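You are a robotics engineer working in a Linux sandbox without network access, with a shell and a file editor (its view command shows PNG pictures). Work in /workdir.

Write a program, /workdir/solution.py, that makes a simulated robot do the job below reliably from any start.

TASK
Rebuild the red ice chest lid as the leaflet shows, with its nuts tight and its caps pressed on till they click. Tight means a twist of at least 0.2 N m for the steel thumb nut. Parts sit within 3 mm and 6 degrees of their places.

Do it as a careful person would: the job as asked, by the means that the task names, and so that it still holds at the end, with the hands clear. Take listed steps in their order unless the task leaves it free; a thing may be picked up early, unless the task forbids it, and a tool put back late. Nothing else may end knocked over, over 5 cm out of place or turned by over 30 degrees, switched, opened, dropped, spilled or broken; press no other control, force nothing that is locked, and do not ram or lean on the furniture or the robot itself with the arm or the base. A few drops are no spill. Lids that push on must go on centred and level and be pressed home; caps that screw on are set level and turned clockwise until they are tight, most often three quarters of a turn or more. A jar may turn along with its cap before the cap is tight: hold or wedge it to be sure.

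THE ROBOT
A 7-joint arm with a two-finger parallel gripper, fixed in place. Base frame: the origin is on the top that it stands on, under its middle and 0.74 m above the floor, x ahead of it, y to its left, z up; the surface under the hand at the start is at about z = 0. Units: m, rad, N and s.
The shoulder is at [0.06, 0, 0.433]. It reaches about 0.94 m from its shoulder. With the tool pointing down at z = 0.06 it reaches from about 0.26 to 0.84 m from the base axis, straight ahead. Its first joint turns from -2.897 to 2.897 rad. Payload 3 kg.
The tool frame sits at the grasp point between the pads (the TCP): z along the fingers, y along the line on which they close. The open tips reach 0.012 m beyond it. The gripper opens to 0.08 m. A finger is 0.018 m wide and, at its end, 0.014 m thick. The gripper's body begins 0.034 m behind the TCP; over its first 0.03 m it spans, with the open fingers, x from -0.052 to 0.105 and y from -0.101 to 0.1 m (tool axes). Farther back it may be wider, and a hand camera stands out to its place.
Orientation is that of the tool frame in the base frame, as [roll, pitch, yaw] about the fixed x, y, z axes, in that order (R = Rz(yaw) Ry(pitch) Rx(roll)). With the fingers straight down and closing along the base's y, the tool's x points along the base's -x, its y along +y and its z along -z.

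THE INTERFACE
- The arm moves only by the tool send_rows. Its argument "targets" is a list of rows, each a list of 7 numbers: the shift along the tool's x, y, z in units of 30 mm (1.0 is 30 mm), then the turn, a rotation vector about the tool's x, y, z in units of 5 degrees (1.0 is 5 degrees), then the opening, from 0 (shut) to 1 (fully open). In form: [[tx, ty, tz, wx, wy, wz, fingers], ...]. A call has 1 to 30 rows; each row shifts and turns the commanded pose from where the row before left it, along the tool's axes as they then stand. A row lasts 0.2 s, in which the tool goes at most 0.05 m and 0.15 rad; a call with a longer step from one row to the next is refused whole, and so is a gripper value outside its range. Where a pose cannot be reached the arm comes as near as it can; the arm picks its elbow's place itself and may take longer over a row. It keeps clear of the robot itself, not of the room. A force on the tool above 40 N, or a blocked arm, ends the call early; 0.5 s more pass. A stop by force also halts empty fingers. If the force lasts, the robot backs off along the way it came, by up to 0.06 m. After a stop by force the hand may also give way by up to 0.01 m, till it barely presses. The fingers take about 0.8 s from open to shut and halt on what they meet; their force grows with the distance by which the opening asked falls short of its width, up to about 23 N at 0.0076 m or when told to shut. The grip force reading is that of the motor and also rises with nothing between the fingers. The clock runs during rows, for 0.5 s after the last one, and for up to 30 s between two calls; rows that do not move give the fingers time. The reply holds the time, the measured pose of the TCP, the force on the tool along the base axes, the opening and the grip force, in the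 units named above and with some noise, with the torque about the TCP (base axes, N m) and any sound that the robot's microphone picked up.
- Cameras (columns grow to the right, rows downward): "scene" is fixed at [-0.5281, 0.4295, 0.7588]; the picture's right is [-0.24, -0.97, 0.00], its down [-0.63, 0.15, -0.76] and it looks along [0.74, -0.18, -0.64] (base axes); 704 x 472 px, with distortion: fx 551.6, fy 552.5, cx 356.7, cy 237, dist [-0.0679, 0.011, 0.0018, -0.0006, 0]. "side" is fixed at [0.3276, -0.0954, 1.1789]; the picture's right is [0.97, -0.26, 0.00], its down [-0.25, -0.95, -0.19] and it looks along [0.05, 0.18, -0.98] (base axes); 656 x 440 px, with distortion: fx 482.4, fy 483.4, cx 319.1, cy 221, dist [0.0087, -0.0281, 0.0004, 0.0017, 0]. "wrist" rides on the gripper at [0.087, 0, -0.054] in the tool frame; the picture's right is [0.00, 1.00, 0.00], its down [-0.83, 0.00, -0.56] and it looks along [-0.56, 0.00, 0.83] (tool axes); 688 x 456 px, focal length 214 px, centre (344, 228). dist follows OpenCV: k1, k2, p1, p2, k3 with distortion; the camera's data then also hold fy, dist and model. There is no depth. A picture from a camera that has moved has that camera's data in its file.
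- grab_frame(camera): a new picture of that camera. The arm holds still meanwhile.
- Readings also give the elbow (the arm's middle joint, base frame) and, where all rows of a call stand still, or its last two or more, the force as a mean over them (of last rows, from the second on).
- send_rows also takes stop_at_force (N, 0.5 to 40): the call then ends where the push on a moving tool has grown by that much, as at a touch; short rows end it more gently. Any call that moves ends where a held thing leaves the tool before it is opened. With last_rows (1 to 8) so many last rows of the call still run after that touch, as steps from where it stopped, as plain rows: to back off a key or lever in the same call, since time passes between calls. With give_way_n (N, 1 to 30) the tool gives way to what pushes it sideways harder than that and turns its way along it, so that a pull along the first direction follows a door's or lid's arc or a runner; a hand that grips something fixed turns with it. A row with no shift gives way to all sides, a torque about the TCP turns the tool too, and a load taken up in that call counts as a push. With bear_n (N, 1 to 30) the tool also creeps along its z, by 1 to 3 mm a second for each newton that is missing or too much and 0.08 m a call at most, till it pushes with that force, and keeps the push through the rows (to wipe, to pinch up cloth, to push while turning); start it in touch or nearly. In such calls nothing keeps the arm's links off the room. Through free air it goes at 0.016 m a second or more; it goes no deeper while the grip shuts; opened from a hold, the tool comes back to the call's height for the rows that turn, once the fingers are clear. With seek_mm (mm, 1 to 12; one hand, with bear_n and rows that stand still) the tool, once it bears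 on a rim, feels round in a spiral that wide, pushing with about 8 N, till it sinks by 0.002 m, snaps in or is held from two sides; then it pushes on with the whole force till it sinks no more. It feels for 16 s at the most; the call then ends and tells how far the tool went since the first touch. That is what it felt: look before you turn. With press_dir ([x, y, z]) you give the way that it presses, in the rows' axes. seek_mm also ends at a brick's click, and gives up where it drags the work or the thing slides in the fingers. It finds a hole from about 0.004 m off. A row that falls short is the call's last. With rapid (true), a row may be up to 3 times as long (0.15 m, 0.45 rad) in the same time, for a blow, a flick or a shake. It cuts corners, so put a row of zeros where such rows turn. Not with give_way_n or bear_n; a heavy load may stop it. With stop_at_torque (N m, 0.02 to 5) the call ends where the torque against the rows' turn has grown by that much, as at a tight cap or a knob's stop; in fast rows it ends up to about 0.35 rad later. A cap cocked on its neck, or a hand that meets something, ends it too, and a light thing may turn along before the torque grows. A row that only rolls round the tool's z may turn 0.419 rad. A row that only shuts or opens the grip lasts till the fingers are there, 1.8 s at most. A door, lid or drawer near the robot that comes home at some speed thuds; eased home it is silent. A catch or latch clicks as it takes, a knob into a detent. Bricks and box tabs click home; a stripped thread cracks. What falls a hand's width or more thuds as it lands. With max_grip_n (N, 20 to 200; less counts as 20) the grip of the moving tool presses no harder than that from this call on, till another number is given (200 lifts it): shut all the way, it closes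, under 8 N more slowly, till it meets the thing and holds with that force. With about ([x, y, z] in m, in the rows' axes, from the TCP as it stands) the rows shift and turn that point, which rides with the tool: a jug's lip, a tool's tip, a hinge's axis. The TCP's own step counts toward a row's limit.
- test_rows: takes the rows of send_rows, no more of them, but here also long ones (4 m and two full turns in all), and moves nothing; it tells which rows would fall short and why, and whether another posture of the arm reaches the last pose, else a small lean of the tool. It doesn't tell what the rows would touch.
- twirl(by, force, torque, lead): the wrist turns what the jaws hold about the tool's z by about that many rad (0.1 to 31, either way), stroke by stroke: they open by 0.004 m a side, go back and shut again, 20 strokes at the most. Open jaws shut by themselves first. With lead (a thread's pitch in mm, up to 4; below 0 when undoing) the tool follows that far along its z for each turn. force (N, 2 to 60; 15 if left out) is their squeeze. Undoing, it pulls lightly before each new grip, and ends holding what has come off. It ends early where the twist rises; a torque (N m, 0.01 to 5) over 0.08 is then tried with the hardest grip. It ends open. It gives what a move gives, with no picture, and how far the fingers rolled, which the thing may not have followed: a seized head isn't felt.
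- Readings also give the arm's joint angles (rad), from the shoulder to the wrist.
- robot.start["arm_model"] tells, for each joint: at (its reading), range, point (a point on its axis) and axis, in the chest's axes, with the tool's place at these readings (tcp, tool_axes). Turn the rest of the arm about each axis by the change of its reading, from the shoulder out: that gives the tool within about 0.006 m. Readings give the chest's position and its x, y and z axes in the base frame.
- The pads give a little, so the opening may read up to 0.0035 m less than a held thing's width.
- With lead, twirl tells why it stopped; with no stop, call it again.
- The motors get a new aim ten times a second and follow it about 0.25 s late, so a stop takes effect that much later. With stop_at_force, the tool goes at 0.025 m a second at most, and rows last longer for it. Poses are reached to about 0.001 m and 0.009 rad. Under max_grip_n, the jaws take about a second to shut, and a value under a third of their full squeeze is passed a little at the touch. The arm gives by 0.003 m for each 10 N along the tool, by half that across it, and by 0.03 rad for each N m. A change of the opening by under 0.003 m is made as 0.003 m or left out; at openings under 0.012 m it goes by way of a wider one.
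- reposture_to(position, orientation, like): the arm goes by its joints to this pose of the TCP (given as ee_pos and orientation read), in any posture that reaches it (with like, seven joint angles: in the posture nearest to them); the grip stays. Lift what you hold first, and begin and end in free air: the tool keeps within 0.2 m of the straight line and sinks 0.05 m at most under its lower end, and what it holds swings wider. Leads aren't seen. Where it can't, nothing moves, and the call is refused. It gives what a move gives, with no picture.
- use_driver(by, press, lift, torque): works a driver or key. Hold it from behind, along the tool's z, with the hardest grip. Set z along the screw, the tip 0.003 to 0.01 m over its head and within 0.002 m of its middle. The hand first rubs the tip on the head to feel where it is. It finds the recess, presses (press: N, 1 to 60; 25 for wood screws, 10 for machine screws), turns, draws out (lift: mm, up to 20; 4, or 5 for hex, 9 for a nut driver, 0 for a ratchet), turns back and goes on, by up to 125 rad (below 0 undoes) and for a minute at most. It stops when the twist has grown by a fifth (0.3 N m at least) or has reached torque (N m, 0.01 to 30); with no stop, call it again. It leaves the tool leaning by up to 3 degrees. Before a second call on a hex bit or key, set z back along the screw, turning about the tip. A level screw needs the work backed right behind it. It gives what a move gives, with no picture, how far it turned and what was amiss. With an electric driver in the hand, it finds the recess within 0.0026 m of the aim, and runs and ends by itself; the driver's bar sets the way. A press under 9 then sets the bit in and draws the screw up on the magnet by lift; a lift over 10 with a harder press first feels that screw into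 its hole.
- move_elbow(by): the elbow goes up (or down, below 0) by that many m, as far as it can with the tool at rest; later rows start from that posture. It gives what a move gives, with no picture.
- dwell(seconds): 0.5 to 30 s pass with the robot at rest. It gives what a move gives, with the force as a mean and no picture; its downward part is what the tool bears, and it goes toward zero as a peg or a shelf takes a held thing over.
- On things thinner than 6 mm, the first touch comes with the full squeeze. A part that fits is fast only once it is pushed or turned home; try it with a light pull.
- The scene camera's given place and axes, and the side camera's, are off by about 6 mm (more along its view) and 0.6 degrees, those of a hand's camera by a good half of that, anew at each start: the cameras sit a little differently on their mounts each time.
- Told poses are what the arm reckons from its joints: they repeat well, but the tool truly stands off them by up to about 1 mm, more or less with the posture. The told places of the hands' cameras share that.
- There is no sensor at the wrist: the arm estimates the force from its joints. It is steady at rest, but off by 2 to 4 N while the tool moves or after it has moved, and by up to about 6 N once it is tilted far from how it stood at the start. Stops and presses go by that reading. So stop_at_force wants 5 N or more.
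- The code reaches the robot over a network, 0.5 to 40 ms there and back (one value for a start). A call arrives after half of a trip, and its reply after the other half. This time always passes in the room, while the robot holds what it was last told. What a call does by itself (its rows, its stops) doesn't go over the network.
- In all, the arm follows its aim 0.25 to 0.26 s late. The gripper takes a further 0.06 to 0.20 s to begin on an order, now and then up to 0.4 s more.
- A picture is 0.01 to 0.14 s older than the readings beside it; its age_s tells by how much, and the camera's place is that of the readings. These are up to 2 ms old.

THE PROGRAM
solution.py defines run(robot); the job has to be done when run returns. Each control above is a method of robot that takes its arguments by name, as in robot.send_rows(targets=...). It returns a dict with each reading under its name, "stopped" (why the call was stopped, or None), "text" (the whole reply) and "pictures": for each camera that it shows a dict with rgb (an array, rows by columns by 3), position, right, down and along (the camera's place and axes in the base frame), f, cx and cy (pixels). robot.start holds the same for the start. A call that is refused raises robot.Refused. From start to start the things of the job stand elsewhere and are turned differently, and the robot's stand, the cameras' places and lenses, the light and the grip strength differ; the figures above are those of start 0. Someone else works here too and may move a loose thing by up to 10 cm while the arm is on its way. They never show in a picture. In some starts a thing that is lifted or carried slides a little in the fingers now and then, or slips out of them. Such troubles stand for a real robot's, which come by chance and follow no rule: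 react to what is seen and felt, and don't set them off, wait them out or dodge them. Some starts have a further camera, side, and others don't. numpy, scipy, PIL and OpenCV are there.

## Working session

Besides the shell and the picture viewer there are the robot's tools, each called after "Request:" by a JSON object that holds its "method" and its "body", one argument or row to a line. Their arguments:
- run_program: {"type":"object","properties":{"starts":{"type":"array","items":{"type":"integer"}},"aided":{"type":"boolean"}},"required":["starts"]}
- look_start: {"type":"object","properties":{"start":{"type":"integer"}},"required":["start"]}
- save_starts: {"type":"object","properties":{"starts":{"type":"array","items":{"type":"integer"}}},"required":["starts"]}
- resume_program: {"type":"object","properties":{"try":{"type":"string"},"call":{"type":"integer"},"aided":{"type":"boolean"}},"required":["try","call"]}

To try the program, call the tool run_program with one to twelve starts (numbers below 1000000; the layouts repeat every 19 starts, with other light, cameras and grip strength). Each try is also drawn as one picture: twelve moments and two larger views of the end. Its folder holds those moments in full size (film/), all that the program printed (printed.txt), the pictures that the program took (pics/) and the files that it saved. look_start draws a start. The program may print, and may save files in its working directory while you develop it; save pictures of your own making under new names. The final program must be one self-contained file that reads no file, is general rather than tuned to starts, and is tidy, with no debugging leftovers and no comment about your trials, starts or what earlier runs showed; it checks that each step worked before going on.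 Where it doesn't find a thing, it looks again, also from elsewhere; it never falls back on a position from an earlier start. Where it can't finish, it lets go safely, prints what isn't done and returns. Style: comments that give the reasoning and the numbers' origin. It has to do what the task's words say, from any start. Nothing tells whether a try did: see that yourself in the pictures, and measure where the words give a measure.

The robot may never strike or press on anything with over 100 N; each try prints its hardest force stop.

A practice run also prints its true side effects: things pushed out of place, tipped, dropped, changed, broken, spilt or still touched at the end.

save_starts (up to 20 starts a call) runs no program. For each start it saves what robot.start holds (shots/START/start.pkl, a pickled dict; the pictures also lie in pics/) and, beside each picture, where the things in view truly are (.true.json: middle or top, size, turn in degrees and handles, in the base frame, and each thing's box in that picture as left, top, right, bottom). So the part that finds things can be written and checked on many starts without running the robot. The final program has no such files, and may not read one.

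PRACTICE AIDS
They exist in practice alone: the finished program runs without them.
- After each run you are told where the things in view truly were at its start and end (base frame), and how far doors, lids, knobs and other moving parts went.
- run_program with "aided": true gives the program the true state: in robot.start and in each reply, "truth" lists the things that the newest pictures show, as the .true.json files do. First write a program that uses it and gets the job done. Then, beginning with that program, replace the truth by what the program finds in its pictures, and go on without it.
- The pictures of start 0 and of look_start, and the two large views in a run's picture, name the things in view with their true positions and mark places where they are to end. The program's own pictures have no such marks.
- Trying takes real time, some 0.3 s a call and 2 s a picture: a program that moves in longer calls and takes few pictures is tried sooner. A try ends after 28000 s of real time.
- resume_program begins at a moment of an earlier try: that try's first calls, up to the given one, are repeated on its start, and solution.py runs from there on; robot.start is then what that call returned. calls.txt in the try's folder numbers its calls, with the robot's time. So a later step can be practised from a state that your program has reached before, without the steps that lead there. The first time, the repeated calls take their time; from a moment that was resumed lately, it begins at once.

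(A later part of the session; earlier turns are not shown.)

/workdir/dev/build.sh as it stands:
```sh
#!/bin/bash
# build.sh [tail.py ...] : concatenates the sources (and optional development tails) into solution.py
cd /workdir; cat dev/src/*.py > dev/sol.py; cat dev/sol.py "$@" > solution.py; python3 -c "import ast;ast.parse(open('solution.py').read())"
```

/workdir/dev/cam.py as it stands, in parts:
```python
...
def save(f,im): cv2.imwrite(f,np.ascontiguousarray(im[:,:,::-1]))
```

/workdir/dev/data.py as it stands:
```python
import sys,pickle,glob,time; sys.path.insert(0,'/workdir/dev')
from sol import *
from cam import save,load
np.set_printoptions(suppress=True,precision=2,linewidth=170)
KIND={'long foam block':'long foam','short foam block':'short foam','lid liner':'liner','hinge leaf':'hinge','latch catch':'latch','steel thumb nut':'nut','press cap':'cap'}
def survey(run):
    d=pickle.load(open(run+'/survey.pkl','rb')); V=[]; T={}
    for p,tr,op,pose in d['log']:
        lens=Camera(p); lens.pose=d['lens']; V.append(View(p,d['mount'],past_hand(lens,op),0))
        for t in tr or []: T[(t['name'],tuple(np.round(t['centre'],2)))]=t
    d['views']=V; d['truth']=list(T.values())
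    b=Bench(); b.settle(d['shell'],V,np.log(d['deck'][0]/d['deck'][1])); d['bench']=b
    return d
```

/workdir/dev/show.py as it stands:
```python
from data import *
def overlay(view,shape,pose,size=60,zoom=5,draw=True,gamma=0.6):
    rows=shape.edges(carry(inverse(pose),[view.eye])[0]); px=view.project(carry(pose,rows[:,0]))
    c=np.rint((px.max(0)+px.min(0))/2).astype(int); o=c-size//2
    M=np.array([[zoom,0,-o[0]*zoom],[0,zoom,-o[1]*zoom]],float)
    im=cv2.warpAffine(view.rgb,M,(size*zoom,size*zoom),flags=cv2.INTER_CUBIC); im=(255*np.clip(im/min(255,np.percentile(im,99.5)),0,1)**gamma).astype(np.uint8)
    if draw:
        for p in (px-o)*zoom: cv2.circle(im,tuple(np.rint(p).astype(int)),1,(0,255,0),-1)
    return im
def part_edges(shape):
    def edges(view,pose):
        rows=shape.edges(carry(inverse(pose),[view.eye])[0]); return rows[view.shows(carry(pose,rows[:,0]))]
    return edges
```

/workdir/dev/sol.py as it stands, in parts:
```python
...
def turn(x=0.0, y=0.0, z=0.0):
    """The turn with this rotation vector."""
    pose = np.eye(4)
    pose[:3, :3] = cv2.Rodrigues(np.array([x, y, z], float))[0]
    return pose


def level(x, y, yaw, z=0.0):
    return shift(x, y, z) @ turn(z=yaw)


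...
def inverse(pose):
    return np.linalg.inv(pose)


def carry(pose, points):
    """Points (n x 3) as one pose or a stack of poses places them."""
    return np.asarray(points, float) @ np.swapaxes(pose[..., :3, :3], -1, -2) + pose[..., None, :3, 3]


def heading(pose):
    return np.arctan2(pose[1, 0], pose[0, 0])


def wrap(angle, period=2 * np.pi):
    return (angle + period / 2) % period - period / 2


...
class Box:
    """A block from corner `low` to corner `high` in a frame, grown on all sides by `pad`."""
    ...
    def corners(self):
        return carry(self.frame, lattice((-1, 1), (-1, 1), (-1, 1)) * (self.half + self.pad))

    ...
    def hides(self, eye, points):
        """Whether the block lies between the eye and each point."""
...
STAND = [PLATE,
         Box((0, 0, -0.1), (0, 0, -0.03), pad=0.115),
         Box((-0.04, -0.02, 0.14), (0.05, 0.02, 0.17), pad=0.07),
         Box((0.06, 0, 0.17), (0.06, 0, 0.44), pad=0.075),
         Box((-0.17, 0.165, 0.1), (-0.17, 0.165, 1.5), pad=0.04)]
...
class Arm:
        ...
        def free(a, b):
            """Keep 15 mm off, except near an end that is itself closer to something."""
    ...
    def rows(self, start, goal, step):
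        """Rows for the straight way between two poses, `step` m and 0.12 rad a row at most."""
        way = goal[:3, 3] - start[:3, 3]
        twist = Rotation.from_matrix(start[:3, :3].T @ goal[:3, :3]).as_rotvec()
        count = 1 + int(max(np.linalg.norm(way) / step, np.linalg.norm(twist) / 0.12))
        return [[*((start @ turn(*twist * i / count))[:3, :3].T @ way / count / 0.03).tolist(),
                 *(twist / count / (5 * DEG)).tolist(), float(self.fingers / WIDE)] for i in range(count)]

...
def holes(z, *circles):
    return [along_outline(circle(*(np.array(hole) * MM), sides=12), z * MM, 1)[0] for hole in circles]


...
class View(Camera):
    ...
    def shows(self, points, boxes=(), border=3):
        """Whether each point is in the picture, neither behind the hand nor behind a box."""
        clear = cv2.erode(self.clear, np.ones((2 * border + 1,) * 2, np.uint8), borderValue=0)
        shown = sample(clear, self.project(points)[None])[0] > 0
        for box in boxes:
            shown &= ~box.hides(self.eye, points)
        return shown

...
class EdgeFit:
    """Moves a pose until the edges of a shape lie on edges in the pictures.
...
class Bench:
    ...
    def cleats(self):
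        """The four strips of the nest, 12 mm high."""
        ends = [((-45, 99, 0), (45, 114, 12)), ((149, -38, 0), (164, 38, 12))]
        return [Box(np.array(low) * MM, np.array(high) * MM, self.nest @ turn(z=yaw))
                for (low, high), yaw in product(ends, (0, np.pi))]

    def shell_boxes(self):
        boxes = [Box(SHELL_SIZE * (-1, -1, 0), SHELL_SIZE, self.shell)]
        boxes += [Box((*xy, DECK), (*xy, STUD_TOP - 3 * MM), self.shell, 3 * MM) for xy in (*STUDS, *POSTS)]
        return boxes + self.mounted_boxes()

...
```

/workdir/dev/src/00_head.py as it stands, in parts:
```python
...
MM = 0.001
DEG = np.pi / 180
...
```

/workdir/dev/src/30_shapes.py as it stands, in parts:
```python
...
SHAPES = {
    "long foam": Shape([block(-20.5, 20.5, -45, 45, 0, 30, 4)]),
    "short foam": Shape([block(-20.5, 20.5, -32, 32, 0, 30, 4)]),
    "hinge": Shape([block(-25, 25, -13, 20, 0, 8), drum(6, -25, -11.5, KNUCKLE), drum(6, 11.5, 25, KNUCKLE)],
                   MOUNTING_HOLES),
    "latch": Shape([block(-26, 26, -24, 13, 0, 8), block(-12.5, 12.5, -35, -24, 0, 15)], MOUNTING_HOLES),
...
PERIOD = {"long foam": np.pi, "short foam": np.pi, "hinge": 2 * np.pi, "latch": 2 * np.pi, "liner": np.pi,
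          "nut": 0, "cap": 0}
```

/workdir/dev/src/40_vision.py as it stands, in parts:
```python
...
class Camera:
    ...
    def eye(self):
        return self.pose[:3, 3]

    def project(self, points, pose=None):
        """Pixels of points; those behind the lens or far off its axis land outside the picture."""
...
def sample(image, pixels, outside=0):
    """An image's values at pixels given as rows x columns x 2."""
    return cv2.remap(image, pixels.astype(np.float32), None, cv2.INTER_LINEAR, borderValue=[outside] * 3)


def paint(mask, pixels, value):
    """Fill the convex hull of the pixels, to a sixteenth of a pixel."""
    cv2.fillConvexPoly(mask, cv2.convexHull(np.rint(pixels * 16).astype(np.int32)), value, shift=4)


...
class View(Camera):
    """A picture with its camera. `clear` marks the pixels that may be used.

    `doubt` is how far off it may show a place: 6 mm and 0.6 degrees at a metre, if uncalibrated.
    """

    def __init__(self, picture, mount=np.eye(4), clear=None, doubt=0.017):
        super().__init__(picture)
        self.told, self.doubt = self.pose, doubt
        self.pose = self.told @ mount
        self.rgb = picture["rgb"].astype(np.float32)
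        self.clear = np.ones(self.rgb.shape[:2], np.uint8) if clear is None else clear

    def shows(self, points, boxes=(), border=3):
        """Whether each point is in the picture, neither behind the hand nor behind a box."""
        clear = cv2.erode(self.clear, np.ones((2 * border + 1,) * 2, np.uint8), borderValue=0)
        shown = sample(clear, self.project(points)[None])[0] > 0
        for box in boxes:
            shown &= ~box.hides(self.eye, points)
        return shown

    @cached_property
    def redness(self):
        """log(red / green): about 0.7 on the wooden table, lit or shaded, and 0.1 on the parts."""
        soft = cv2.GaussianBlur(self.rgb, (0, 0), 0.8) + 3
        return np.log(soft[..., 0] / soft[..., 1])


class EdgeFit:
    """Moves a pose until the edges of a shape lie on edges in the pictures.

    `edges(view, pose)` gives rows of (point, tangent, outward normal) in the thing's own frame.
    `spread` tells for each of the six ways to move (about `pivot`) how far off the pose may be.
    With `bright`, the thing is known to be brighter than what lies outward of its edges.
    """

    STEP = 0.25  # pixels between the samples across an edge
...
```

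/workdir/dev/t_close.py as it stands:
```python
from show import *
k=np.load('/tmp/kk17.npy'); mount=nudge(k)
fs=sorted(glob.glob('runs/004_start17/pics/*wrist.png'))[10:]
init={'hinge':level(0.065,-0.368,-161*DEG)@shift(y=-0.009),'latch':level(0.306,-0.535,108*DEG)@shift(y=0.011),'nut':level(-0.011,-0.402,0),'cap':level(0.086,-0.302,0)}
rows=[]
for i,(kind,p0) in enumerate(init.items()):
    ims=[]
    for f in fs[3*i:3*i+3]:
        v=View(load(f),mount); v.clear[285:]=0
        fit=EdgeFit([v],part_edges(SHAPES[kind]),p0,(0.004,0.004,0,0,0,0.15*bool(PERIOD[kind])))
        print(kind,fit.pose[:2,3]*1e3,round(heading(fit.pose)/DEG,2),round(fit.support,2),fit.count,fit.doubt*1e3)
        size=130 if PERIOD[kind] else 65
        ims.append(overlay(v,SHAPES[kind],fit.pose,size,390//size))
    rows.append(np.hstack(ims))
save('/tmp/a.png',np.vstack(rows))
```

View /tmp/a.png

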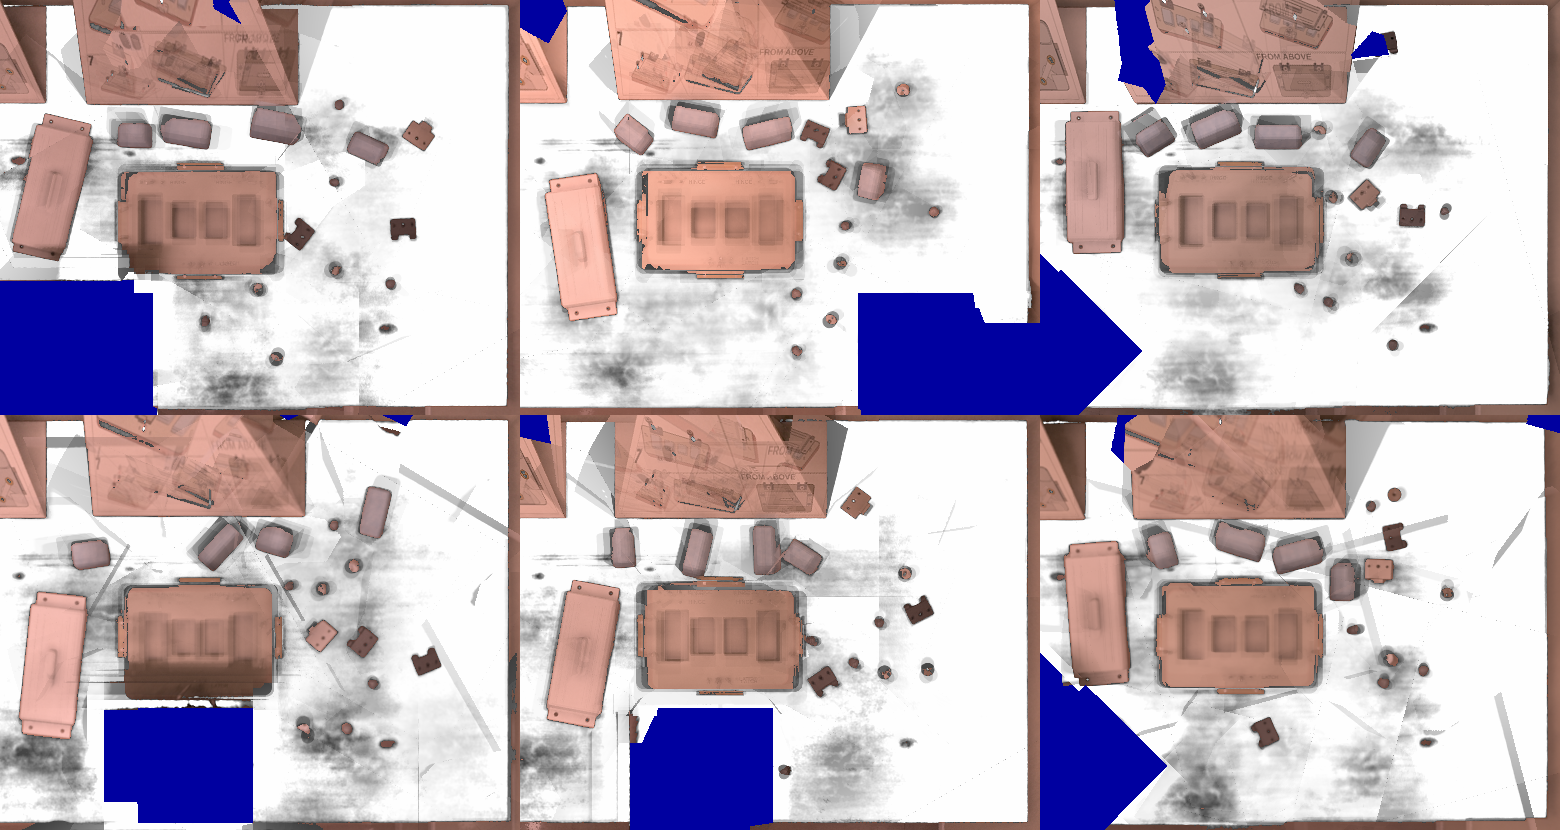

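```bash
cd /workdir; python3 dev/t_close.py
```

```text
hinge [  62.6  -359.51] -161.53 0.82 163 [0.08 0.09 4.18]
hinge [  62.15 -359.83] -161.47 0.9 175 [0.09 0.07 3.98]
hinge [  62.11 -359.59] -161.61 0.81 171 [0.08 0.08 4.22]
latch [ 296.69 -538.63] 108.11 0.66 31 [0.1  0.34 7.94]
latch [ 296.08 -538.33] 107.92 0.83 166 [0.07 0.07 3.65]
latch [ 296.38 -538.43] 108.21 0.75 149 [0.08 0.07 3.99]
nut [ -10.35 -401.74] 0.0 0.64 59 [0.12 0.1 ]
nut [ -11.11 -401.8 ] 0.0 0.61 56 [0.11 0.14]
nut [ -10.46 -401.32] 0.0 0.57 52 [0.13 0.12]
cap [  86.26 -302.18] 0.0 0.84 42 [0.16 0.13]
cap [  86.68 -301.4 ] 0.0 0.82 41 [0.14 0.17]
cap [  86.71 -301.73] 0.0 0.86 43 [0.2  0.13]/workdir/dev/show.py:6: RuntimeWarning: invalid value encountered in divide
  im=cv2.warpAffine(view.rgb,M,(size*zoom,size*zoom),flags=cv2.INTER_CUBIC); im=(255*np.clip(im/min(255,np.percentile(im,99.5)),0,1)**gamma).astype(np.uint8)
/workdir/dev/show.py:6: RuntimeWarning: invalid value encountered in cast
  im=cv2.warpAffine(view.rgb,M,(size*zoom,size*zoom),flags=cv2.INTER_CUBIC); im=(255*np.clip(im/min(255,np.percentile(im,99.5)),0,1)**gamma).astype(np.uint8)
```

View /tmp/a.png

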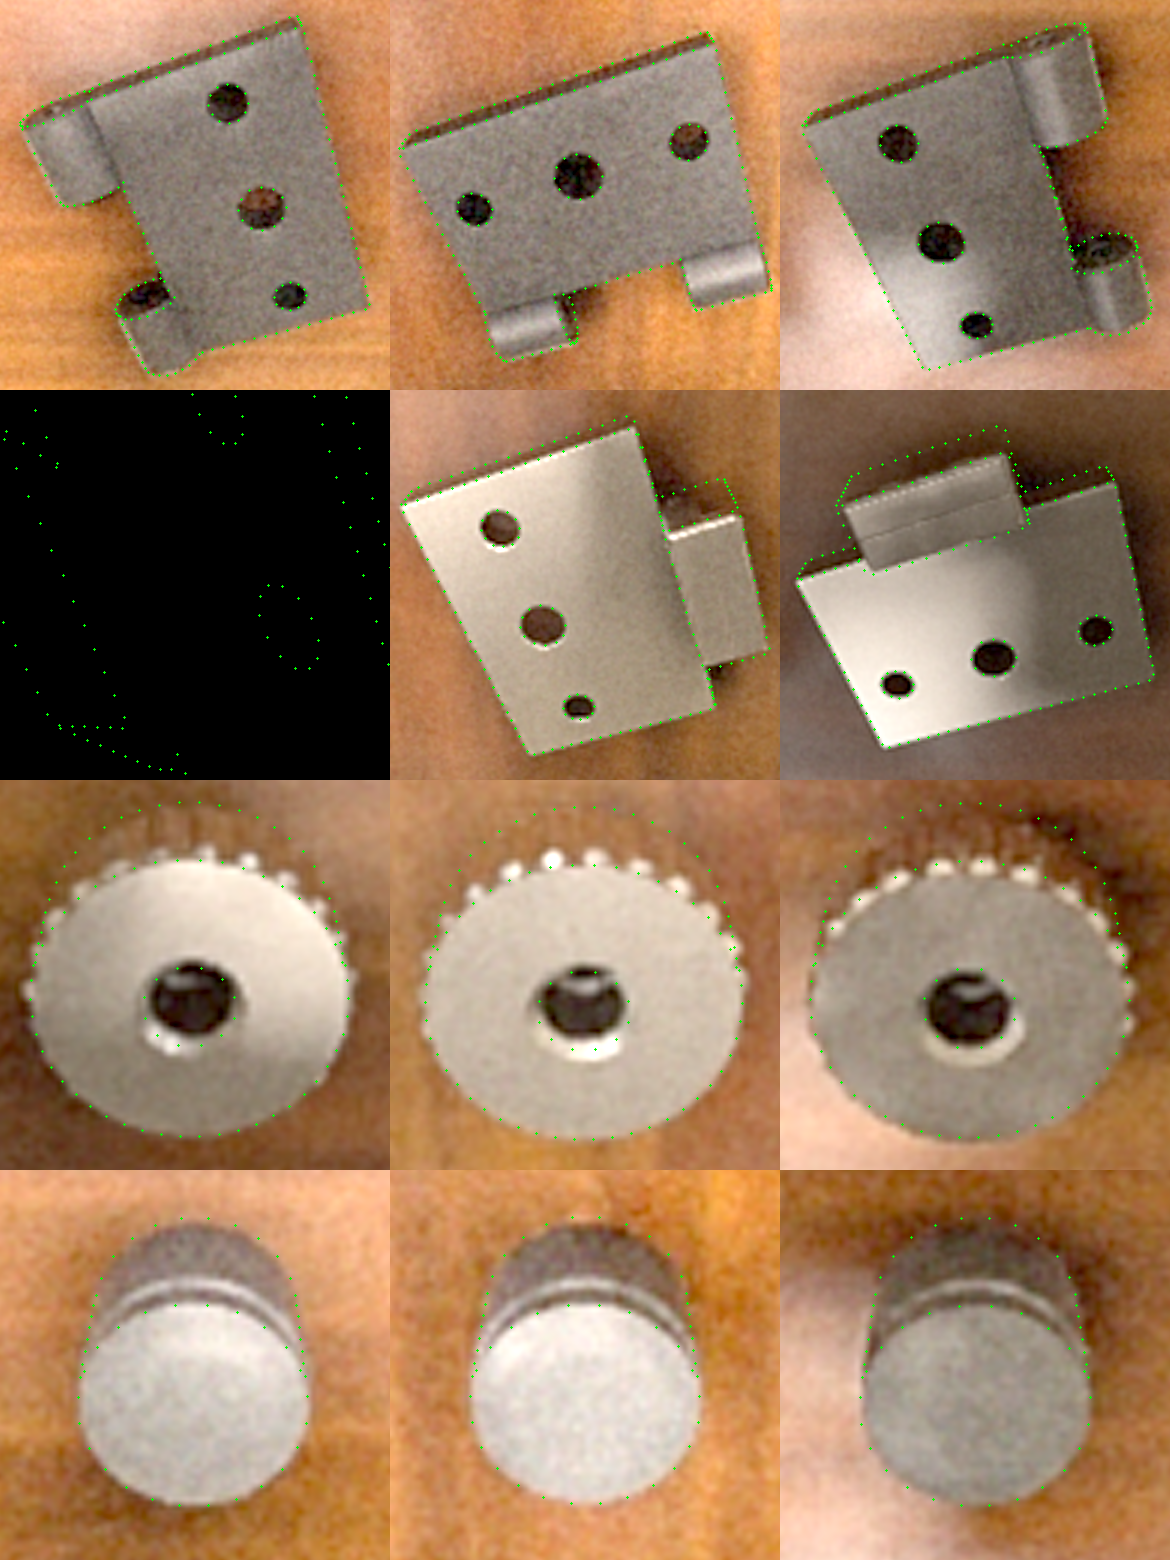

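```bash
cd /workdir; cat > dev/src/45_finding.py <<'E'
@dataclass(eq=False)
class Part:
    kind: str
    pose: np.ndarray
    merit: float = 0.0   # how well it matched its pattern, 0 to 1

    def box(self, pad=0.0):
        return SHAPES[self.kind].box(self.pose, pad)


class Plan:
    """A stretch of table seen from above, merged from several views.

    Each view is thrown onto the levels of a part's top and bottom. What is not wood on both, in
    most views, is a footprint; gloss and knots in the wood move from view to view and drop out.
    """

    CELL = 1.5 * MM

    def __init__(self, views, frame, low, high, deck_colour):
        self.views, self.frame, self.low, self.deck_colour = views, frame, np.array(low), deck_colour
        x, y = np.meshgrid(*[np.arange(a, b, self.CELL) for a, b in zip(low, high)])
        self.ground = carry(frame, np.stack([x, y, 0 * x], -1))
        self.free = np.ones(x.shape, np.uint8)
        self.weights = []
        for view in views:
            distance = np.linalg.norm(self.ground - view.eye, axis=-1)
            hidden = np.any([box.hides(view.eye, self.ground[::4, ::4]) for box in STAND[:2]], 0)
            hidden = cv2.resize(hidden.astype(np.uint8), x.shape[::-1], interpolation=cv2.INTER_NEAREST)
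            self.weights.append((view.eye[2] / distance ** 2) ** 2 * (distance < 0.55) * (hidden == 0))

    def exclude(self, box):
        paint(self.free, (carry(inverse(self.frame), box.corners())[:, :2] - self.low) / self.CELL, 0)

    def merge(self, images, levels):
        """The weighted mean over the views of the least value on the levels; 0 where unseen."""
        total, weight = 0, 1e-6
        for view, image, share in zip(self.views, images, self.weights):
            pixels = [view.project(self.ground + (0, 0, z)) for z in levels]
            share = share * np.min([sample(view.clear, place) for place in pixels], 0)
            total = total + share * np.min([sample(image, place) for place in pixels], 0)
            weight = weight + share
        return (total / weight).astype(np.float32)

    def footprints(self, kind):
        red, green, blue = self.deck_colour
        if "foam" in kind:   # log(blue / red) lies 0.6 above the deck's on foam, and below it on wood
            likeness = [(view.blueness - np.log(blue / red) - 0.1) / 0.2 for view in self.views]
        else:                # log(red / green) lies 0.3 (gloss) to 0.6 above the deck's on wood
            likeness = [(np.log(red / green) + 0.28 - view.redness) / 0.16 for view in self.views]
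        return self.merge([np.clip(image, 0, 1).astype(np.float32) for image in likeness], LEVELS[kind])

    def pattern(self, kind, yaw):
        """A footprint (sum 1) with a 6 mm ring round it (sum -1)."""
        shape = SHAPES[kind]
        half = int(np.linalg.norm(shape.corners[:, :2], axis=1).max() / self.CELL) + 6
        fine = np.zeros((4 * (2 * half + 1),) * 2, np.uint8)
        for solid in shape.solids:
            paint(fine, 4 * (carry(turn(z=yaw), solid.corners)[:, :2] / self.CELL + half) + 1.5, 1)
        ring = cv2.dilate(fine, cv2.getStructuringElement(cv2.MORPH_ELLIPSE, (33, 33))) - fine
        inside, ring = (cv2.resize(image.astype(np.float32), None, fx=0.25, fy=0.25, interpolation=cv2.INTER_AREA)
                        for image in (fine, ring))
        return inside / inside.sum() - ring / ring.sum()

    def match(self, kind):
        """For each cell the best score of the kind's pattern, and its turn."""
        image = self.footprints(kind) * self.free
        yaws = np.arange(0, PERIOD[kind] + 0.01, (3 if kind == "liner" else 7.5) * DEG)
        scores = np.array([cv2.filter2D(image, -1, self.pattern(kind, yaw), borderType=cv2.BORDER_CONSTANT)
                           for yaw in yaws])
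        return scores.max(0), yaws[scores.argmax(0)]

    def parts(self, least=0.35):
        """All that looks like a part. Large ones go first, as a small pattern also fits their corners."""
        found = []
        for rivals in (("liner",), ("long foam", "short foam"), ("hinge", "latch"), ("nut", "cap")):
            matches = {kind: self.match(kind) for kind in rivals}
            while True:
                kind = max(rivals, key=lambda rival: (matches[rival][0] * self.free).max())
                scores, yaws = matches[kind]
                cell = np.unravel_index((scores * self.free).argmax(), scores.shape)
                if scores[cell] * self.free[cell] < (least if kind in ("nut", "cap") else 0.55):
                    break
                x, y = self.low + np.array(cell[::-1]) * self.CELL
                found.append(Part(kind, self.frame @ level(x, y, yaws[cell]), scores[cell]))
                self.exclude(found[-1].box(3 * MM))
        return found


E
python3 - <<'E'
p='/workdir/dev/src/30_shapes.py'; s=open(p).read()
s=s.rstrip()+'''
# The heights at which a part shows its footprint. Steel sides mirror the wood: only tops count.
LEVELS = {"long foam": (0.003, 0.029), "short foam": (0.003, 0.029), "hinge": (0.002, 0.008), "latch": (0.008,),
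          "liner": (0.004,), "nut": (0.018,), "cap": (0.004, 0.017)}


'''
open(p,'w').write(s)
p='/workdir/dev/src/40_vision.py'; s=open(p).read()
a=s.index("    @cached_property\n    def redness"); b=s.index("class EdgeFit")
s=s[:a]+'''    @cached_property
    def tones(self):
        return np.log(cv2.GaussianBlur(self.rgb, (0, 0), 0.7) + 3)

    @property
    def redness(self):
        """About 0.7 on the wooden table, lit or shaded, and 0.1 on the parts."""
        return self.tones[..., 0] - self.tones[..., 1]

    @property
    def blueness(self):
        return self.tones[..., 2] - self.tones[..., 0]


'''+s[b:]
open(p,'w').write(s)
E
bash dev/build.sh
cat > dev/t_det.py <<'E'
from data import *
for run in sys.argv[1:]:
    d=survey(run); b=d['bench']; t=time.time()
    truth=[x for x in d['truth'] if x['name'] in KIND]
    plan=Plan(d['views'],b.frame,(-0.39,-0.37),(0.61,0.42),d['deck'])
    for box in b.shell_boxes()[:1]+b.cleats()+[Box((-1,0.235,0),(0.19,1,0),b.frame)]: plan.exclude(box)
    out=[]; hit=set()
    for p in plan.parts():
        c=p.box().frame[:3,3]; e=[np.hypot(*(c[:2]-x['centre'][:2])) for x in truth]; i=int(np.argmin(e))
        if e[i]<0.012:
            hit.add(i); k=KIND[truth[i]['name']]
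            out.append(f"{p.kind[:3]}{'' if k==p.kind else '!'+k.upper()}:{p.merit:.2f}/{e[i]*1e3:.0f}"+(f"/{abs(wrap(heading(p.pose)-truth[i]['yaw']*DEG,PERIOD[p.kind]))/DEG:.0f}" if PERIOD[p.kind] else ''))
        else: out.append(f"FALSE-{p.kind}:{p.merit:.2f}@{carry(inverse(b.frame),[c])[0,:2]}")
    print(run[-2:],round(time.time()-t,1),' '.join(out),['MISS '+truth[i]['name'] for i in range(len(truth)) if i not in hit])
E
python3 dev/t_det.py runs/008_start17 runs/010_start*
```

```text
17 9.6 lin:0.62/1/0 lon:0.89/2/2 sho:0.88/1/1 lon:0.87/1/1 sho:0.86/1/3 hin:0.76/1/5 hin:0.75/1/4 lat:0.75/2/3 nut:0.83/1 nut:0.81/1 nut:0.79/1 cap:0.78/1 cap:0.77/0 cap:0.73/1 cap:0.62/0 []
19 9.0 lin:0.57/2/2 sho:0.89/1/1 sho:0.89/1/2 lon:0.88/1/3 lon:0.87/1/4 lat:0.80/1/2 hin:0.77/2/5 hin:0.77/1/2 cap:0.81/1 nut:0.80/1 nut:0.79/1 cap:0.76/2 cap:0.75/1 nut:0.74/2 cap:0.63/2 FALSE-nut:0.52@[-0.38 -0.12] FALSE-nut:0.48@[-0.14 -0.11] FALSE-nut:0.45@[-0.25 -0.12] FALSE-nut:0.44@[-0.18 -0.12] FALSE-cap:0.44@[-0.36  0.12] FALSE-nut:0.44@[-0.21 -0.12] FALSE-nut:0.43@[-0.2  -0.12] FALSE-nut:0.43@[-0.23 -0.12] FALSE-nut:0.42@[-0.16 -0.12] FALSE-nut:0.41@[-0.36 -0.12] FALSE-nut:0.40@[-0.34 -0.11] FALSE-nut:0.39@[-0.26 -0.12] FALSE-nut:0.38@[-0.31 -0.12] FALSE-nut:0.38@[-0.28 -0.11] FALSE-nut:0.35@[0.06 0.23] []
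20 8.9 lin:0.55/8/1 sho:0.89/0/1 lon:0.87/1/1 lon:0.85/2/3 sho:0.79/0/3 hin:0.73/1/1 lat:0.72/0/4 hin:0.65/1/2 nut:0.85/1 nut:0.83/1 cap:0.72/2 cap:0.70/3 cap:0.69/0 nut:0.65/1 cap:0.57/2 FALSE-nut:0.49@[0.2  0.25] FALSE-cap:0.46@[0.2  0.41] []
21 8.2 lon:0.90/3/0 lon:0.90/1/1 sho:0.88/3/2 sho:0.80/3/3 hin:0.81/1/2 lat:0.79/1/1 FALSE-latch:0.59@[0.21 0.39] nut:0.82/1 nut:0.81/2 cap:0.79/2 nut:0.76/1 cap:0.69/1 cap:0.69/2 cap:0.66/3 FALSE-cap:0.63@[0.31 0.34] FALSE-nut:0.63@[0.3  0.36] FALSE-cap:0.56@[0.2  0.24] FALSE-nut:0.52@[-0.19  0.23] FALSE-cap:0.46@[0.22 0.36] FALSE-cap:0.45@[0.2  0.36] FALSE-nut:0.44@[ 0.6  -0.36] FALSE-nut:0.41@[0.28 0.32] FALSE-cap:0.38@[-0.25 -0.06] FALSE-nut:0.36@[ 0.48 -0.37] FALSE-cap:0.36@[-0.34  0.18] FALSE-cap:0.36@[-0.33 -0.03] FALSE-nut:0.35@[0.2  0.26] ['MISS lid liner', 'MISS hinge leaf']
22 14.4 lon:0.90/1/1 sho:0.89/1/0 sho:0.85/0/3 lon:0.84/1/2 hin:0.78/1/0 lat:0.62/1/4 hin:0.60/1/1 nut:0.68/2 cap:0.67/2 cap:0.66/1 cap:0.66/1 FALSE-cap:0.63@[0.2  0.41] nut:0.63/1 FALSE-cap:0.62@[0.2  0.25] cap:0.60/1 nut:0.54/2 FALSE-nut:0.45@[-0.14 -0.33] FALSE-nut:0.44@[-0.18 -0.14] FALSE-cap:0.42@[0.2  0.38] FALSE-cap:0.42@[0.2  0.26] FALSE-cap:0.42@[0.2  0.29] FALSE-cap:0.41@[0.2 0.4] FALSE-nut:0.41@[-0.18 -0.33] FALSE-cap:0.41@[0.2 0.3] FALSE-cap:0.40@[-0.05 -0.11] FALSE-cap:0.40@[0.2  0.34] FALSE-cap:0.40@[0.2  0.36] FALSE-cap:0.40@[0.2  0.32] FALSE-cap:0.39@[0.2  0.35] FALSE-cap:0.39@[-0.13 -0.15] FALSE-nut:0.38@[0.37 0.41] FALSE-nut:0.38@[0.23 0.41] FALSE-nut:0.35@[ 0.1  -0.13] FALSE-cap:0.35@[-0.02 -0.12] FALSE-cap:0.35@[ 0.03 -0.13] ['MISS lid liner']
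24 13.2 lin:0.62/2/0 lon:0.89/2/2 sho:0.87/2/4 lon:0.84/2/4 sho:0.84/1/2 hin:0.84/1/2 lat:0.71/3/1 hin:0.67/1/4 FALSE-hinge:0.61@[-0.07 -0.12] nut:0.80/2 nut:0.80/1 cap:0.79/1 nut:0.77/0 cap:0.76/2 cap:0.73/1 cap:0.67/1 FALSE-nut:0.63@[-0.08 -0.16] FALSE-cap:0.54@[0.2  0.24] FALSE-cap:0.50@[-0.11 -0.13] FALSE-cap:0.46@[0.2  0.41] FALSE-nut:0.46@[-0.16 -0.18] FALSE-nut:0.44@[-0.24 -0.25] FALSE-nut:0.43@[-0.19 -0.2 ] FALSE-nut:0.43@[ 0.6  -0.36] FALSE-nut:0.42@[-0.15 -0.16] FALSE-nut:0.41@[-0.22 -0.23] FALSE-nut:0.39@[-0.2  -0.22] FALSE-nut:0.37@[-0.13 -0.14] []
25 10.5 lin:0.55/2/0 sho:0.89/1/1 lon:0.89/1/2 lon:0.87/1/3 sho:0.85/2/2 lat:0.79/2/4 hin:0.75/0/2 hin:0.70/0/4 nut:0.80/2 nut:0.77/2 cap:0.74/1 cap:0.72/1 FALSE-nut:0.72@[-0.04 -0.22] nut:0.66/1 cap:0.65/2 cap:0.64/1 FALSE-cap:0.51@[-0.02  0.23] FALSE-cap:0.48@[-0.06  0.23] FALSE-cap:0.47@[-0.09  0.23] FALSE-cap:0.47@[-0.08  0.23] FALSE-cap:0.46@[-0.11  0.23] FALSE-cap:0.44@[-0.12  0.23] FALSE-nut:0.44@[-0.27  0.22] FALSE-cap:0.43@[-0.01  0.23] FALSE-nut:0.43@[0.14 0.23] FALSE-cap:0.42@[-0.13  0.23] FALSE-cap:0.42@[0.01 0.23] FALSE-cap:0.41@[-0.05  0.23] FALSE-nut:0.40@[ 0.37 -0.22] FALSE-cap:0.40@[0.02 0.23] FALSE-cap:0.39@[-0.15  0.23] FALSE-nut:0.38@[-0.16  0.22] FALSE-cap:0.37@[0.04 0.23] FALSE-nut:0.37@[0.12 0.22] FALSE-nut:0.37@[0.08 0.22] FALSE-nut:0.37@[0.09 0.22] FALSE-nut:0.36@[0.06 0.22] []
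26 9.4 lin:0.64/1/1 lon:0.87/0/2 lon:0.86/1/2 sho:0.86/0/3 sho:0.84/1/3 lat:0.83/1/1 hin:0.76/1/4 hin:0.68/2/3 nut:0.83/0 nut:0.82/2 nut:0.79/1 cap:0.73/1 cap:0.71/2 cap:0.65/1 nut!CAP:0.63/3 FALSE-cap:0.55@[0.2  0.24] FALSE-nut:0.49@[-0.16 -0.17] FALSE-cap:0.43@[0.2  0.41] FALSE-nut:0.39@[-0.18 -0.36] FALSE-nut:0.38@[-0.18 -0.2 ] FALSE-nut:0.37@[-0.18 -0.22] FALSE-nut:0.36@[0.2  0.26] []
27 14.8 lon:0.84/2/0 sho:0.84/2/2 sho:0.81/1/2 lon:0.79/1/2 hin:0.77/2/4 hin:0.75/3/2 lat:0.57/1/2 nut:0.81/3 cap:0.77/2 nut:0.77/2 cap:0.75/0 cap:0.68/2 cap:0.59/2 FALSE-cap:0.58@[0.2  0.24] nut:0.54/4 FALSE-cap:0.50@[0.2  0.41] FALSE-nut:0.48@[0.6  0.39] FALSE-nut:0.45@[ 0.6  -0.36] FALSE-nut:0.41@[0.2  0.26] FALSE-nut:0.38@[0.6  0.27] FALSE-nut:0.38@[ 0.57 -0.36] FALSE-nut:0.38@[0.6  0.37] FALSE-nut:0.37@[0.6  0.35] FALSE-nut:0.37@[0.6  0.31] FALSE-cap:0.36@[0.2 0.4] FALSE-cap:0.36@[0.2 0.3] FALSE-nut:0.36@[0.6  0.33] FALSE-cap:0.36@[0.2  0.29] FALSE-cap:0.35@[0.2  0.32] FALSE-nut:0.35@[0.6  0.29] FALSE-cap:0.35@[0.2  0.33] FALSE-cap:0.35@[0.2  0.28] FALSE-cap:0.35@[0.2  0.36] ['MISS lid liner']
```

```bash
cd /workdir; cat > /tmp/x.py <<'E'
from show import *
ims=[]
def best(d,P):
    return max(d['views'],key=lambda v:v.shows(P,STAND).mean()**4/np.linalg.norm(v.eye-P.mean(0)))
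for run,P in (('runs/010_start26',[(-0.011,-0.143,0.01),(0,-0.12,0.01)]),('runs/010_start24',[(0.171,-0.055,0.01),(0.12,0,0.01)])):
    d=survey(run); v=best(d,np.array(P)); ims.append((255*(v.rgb/255)**0.55).astype(np.uint8))
top=np.hstack(ims); ims=[]
for run in ('runs/010_start20','runs/010_start26'):
    d=survey(run); t=[x for x in d['truth'] if x['name']=='lid liner'][0]; p=level(*t['centre'][:2],t['yaw']*DEG)
    v=best(d,carry(p,SHAPES['liner'].corners)); ims.append(overlay(v,SHAPES['liner'],p,344,2,gamma=1.3))
save('/tmp/a.png',np.vstack([top,np.hstack(ims)]))
E
cp /tmp/x.py dev/x.py; python3 dev/x.py
```

```text
(no output)
```

View /tmp/a.png

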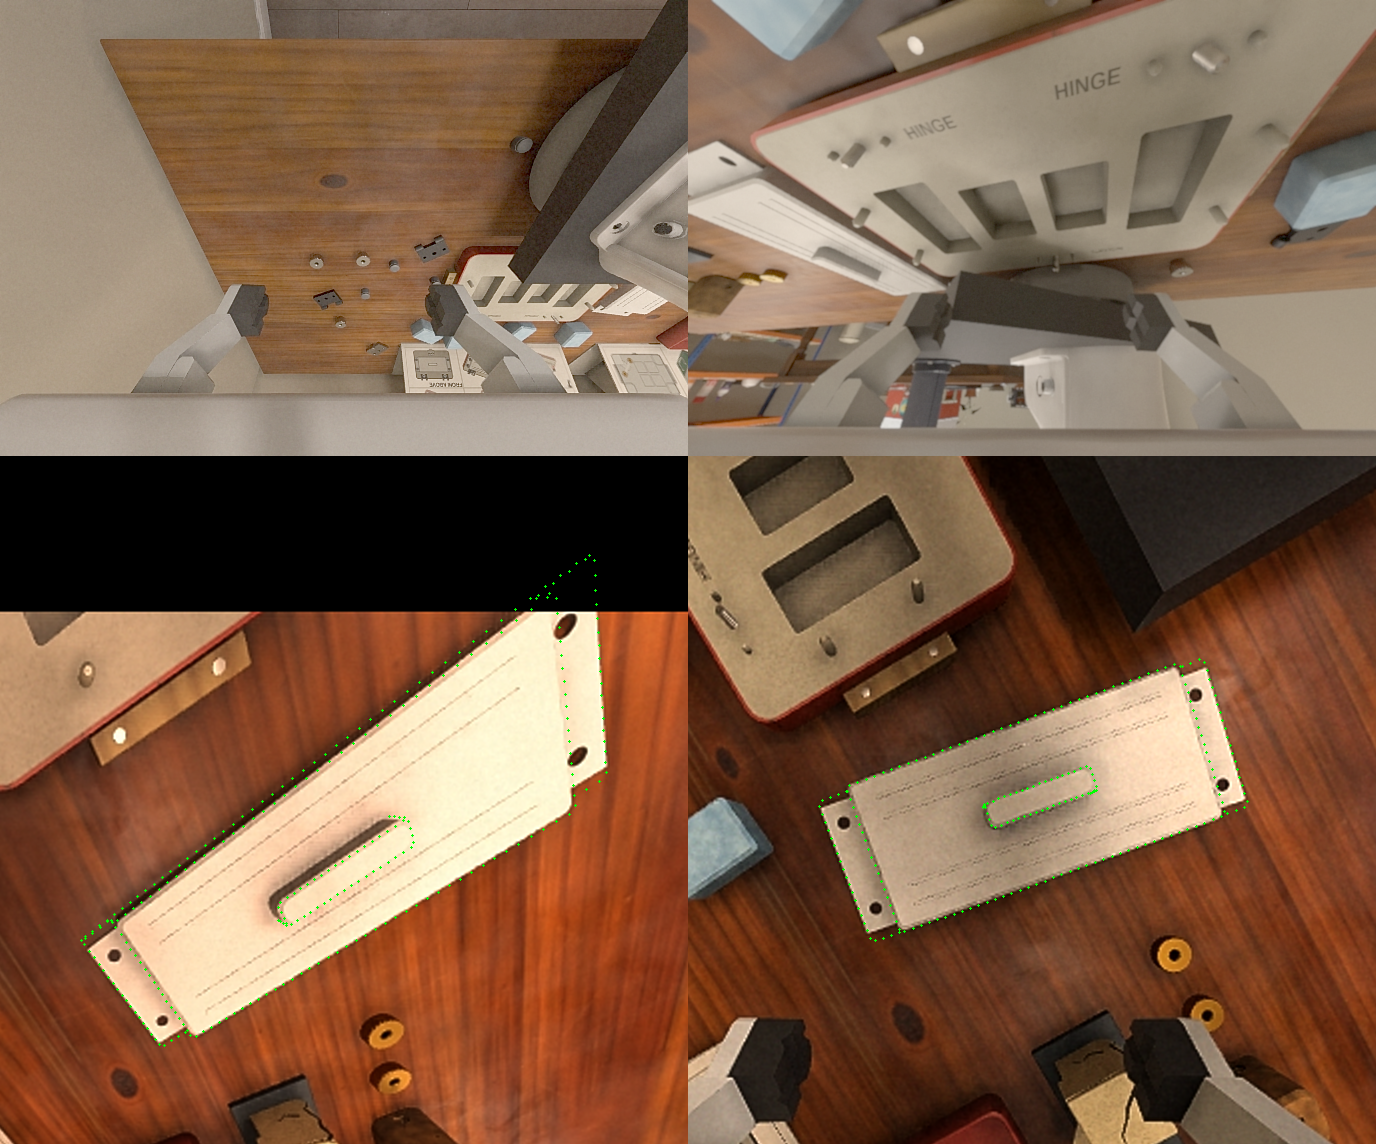

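```bash
cd /workdir; cat > dev/t_dims.py <<'E'
from show import *
runs=['runs/008_start17']+sorted(glob.glob('runs/010_start*')); D=[survey(r) for r in runs]
def bundle(name,build,g,bright):
    items=[]
    for d in D:
        for t in d['truth']:
            if t['name']==name: items.append([d,level(*t['centre'][:2],t['yaw']*DEG)])
    g=np.array(g,float)
    for it in range(4):
        M=[]
        for item in items:
            d,p=item; rows=build(g)
            V=[v for v in d['views'] if np.linalg.norm(v.eye-p[:3,3])<0.42 and v.eye[2]>0.45*np.linalg.norm(v.eye-p[:3,3])]
            if len(V)<2: continue
            fit=EdgeFit(V,lambda v,q:rows[v.shows(carry(q,rows[:,0]),STAND)],p,(0.001,0.001,0,0,0,0.01),bright=bright); item[1]=fit.pose
            for v,pts,px,n in fit.matches:
                if len(pts): M.append((v,fit.pose,np.abs(pts[:,None]-rows[None,:,0]).sum(-1).argmin(1),px,n))
        def res(g):
            P=build(g)[:,0]; return np.concatenate([((v.project(carry(p,P[i]))-px)*n).sum(1) for v,p,i,px,n in M])
        r=least_squares(res,g,loss='cauchy',f_scale=0.4); g=r.x
    print(name,g,np.median(abs(r.fun)).round(2),len(r.fun))
def rect(hx,hy,z,nx,ny,m=0.85,x=0,sides='xy',sign=1):
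    R=[]
    for s in (-1,1):
        if 'y' in sides: R+=[[(x+t*hx,s*hy,z),(1e3,0,0),(0,s*1e3*sign,0)] for t in np.linspace(-m,m,nx)]
        if 'x' in sides: R+=[[(x+s*hx,t*hy,z),(0,1e3,0),(s*1e3*sign,0,0)] for t in np.linspace(-m,m,ny)]
    return np.array(R)*MM
def liner(g):
    fx,fy,fz,mx,my,mz,hx,hy,hz,r,ox,oy=g
    return np.concatenate([rect(fx,fy,fz,0,12,sides='x'),rect(8,fy,fz,4,0,x=130,sides='y'),rect(8,fy,fz,4,0,x=-130,sides='y'),rect(mx,my,mz,30,12,sides='y'),rect(mx,my,mz,30,12,sides='x'),rect(hx,hy,hz,10,3,m=0.7)]+[h*[[1],[1],[-1]] for h in holes(fz,*[(r,a*ox,b*oy) for a in(-1,1) for b in(-1,1)])])
bundle('lid liner',liner,[141,50,4,119,52,16,35,8,32,4,129,32],True)
bundle('long foam block',lambda g:rect(g[0],g[1],g[2],8,16),[20.5,45,30],False)
bundle('short foam block',lambda g:rect(g[0],g[1],g[2],8,12),[20.5,32,30],False)
bundle('lid shell',lambda g:np.concatenate([rect(g[0],g[1],g[2],30,20)]+[rect(g[3],l,g[2],6,10,x=s*x,sign=-1) for s in(-1,1) for x,l in((g[4],g[5]),(g[6],g[7]))]),[146,96,26,21.5,88.5,46,29.5,33],True)
E
python3 dev/t_dims.py
```

```text
lid liner [141.13  47.13   4.17 115.5   52.8   14.59  34.69   8.7   29.85   3.82 128.93  31.96] 0.33 5184
long foam block [20.72 44.74 29.28] 0.37 3743
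short foam block [20.79 32.01 28.29] 0.34 2608
lid shell [145.92  95.96  26.08  21.35  88.57  45.82  29.52  32.82] 0.23 13251
```

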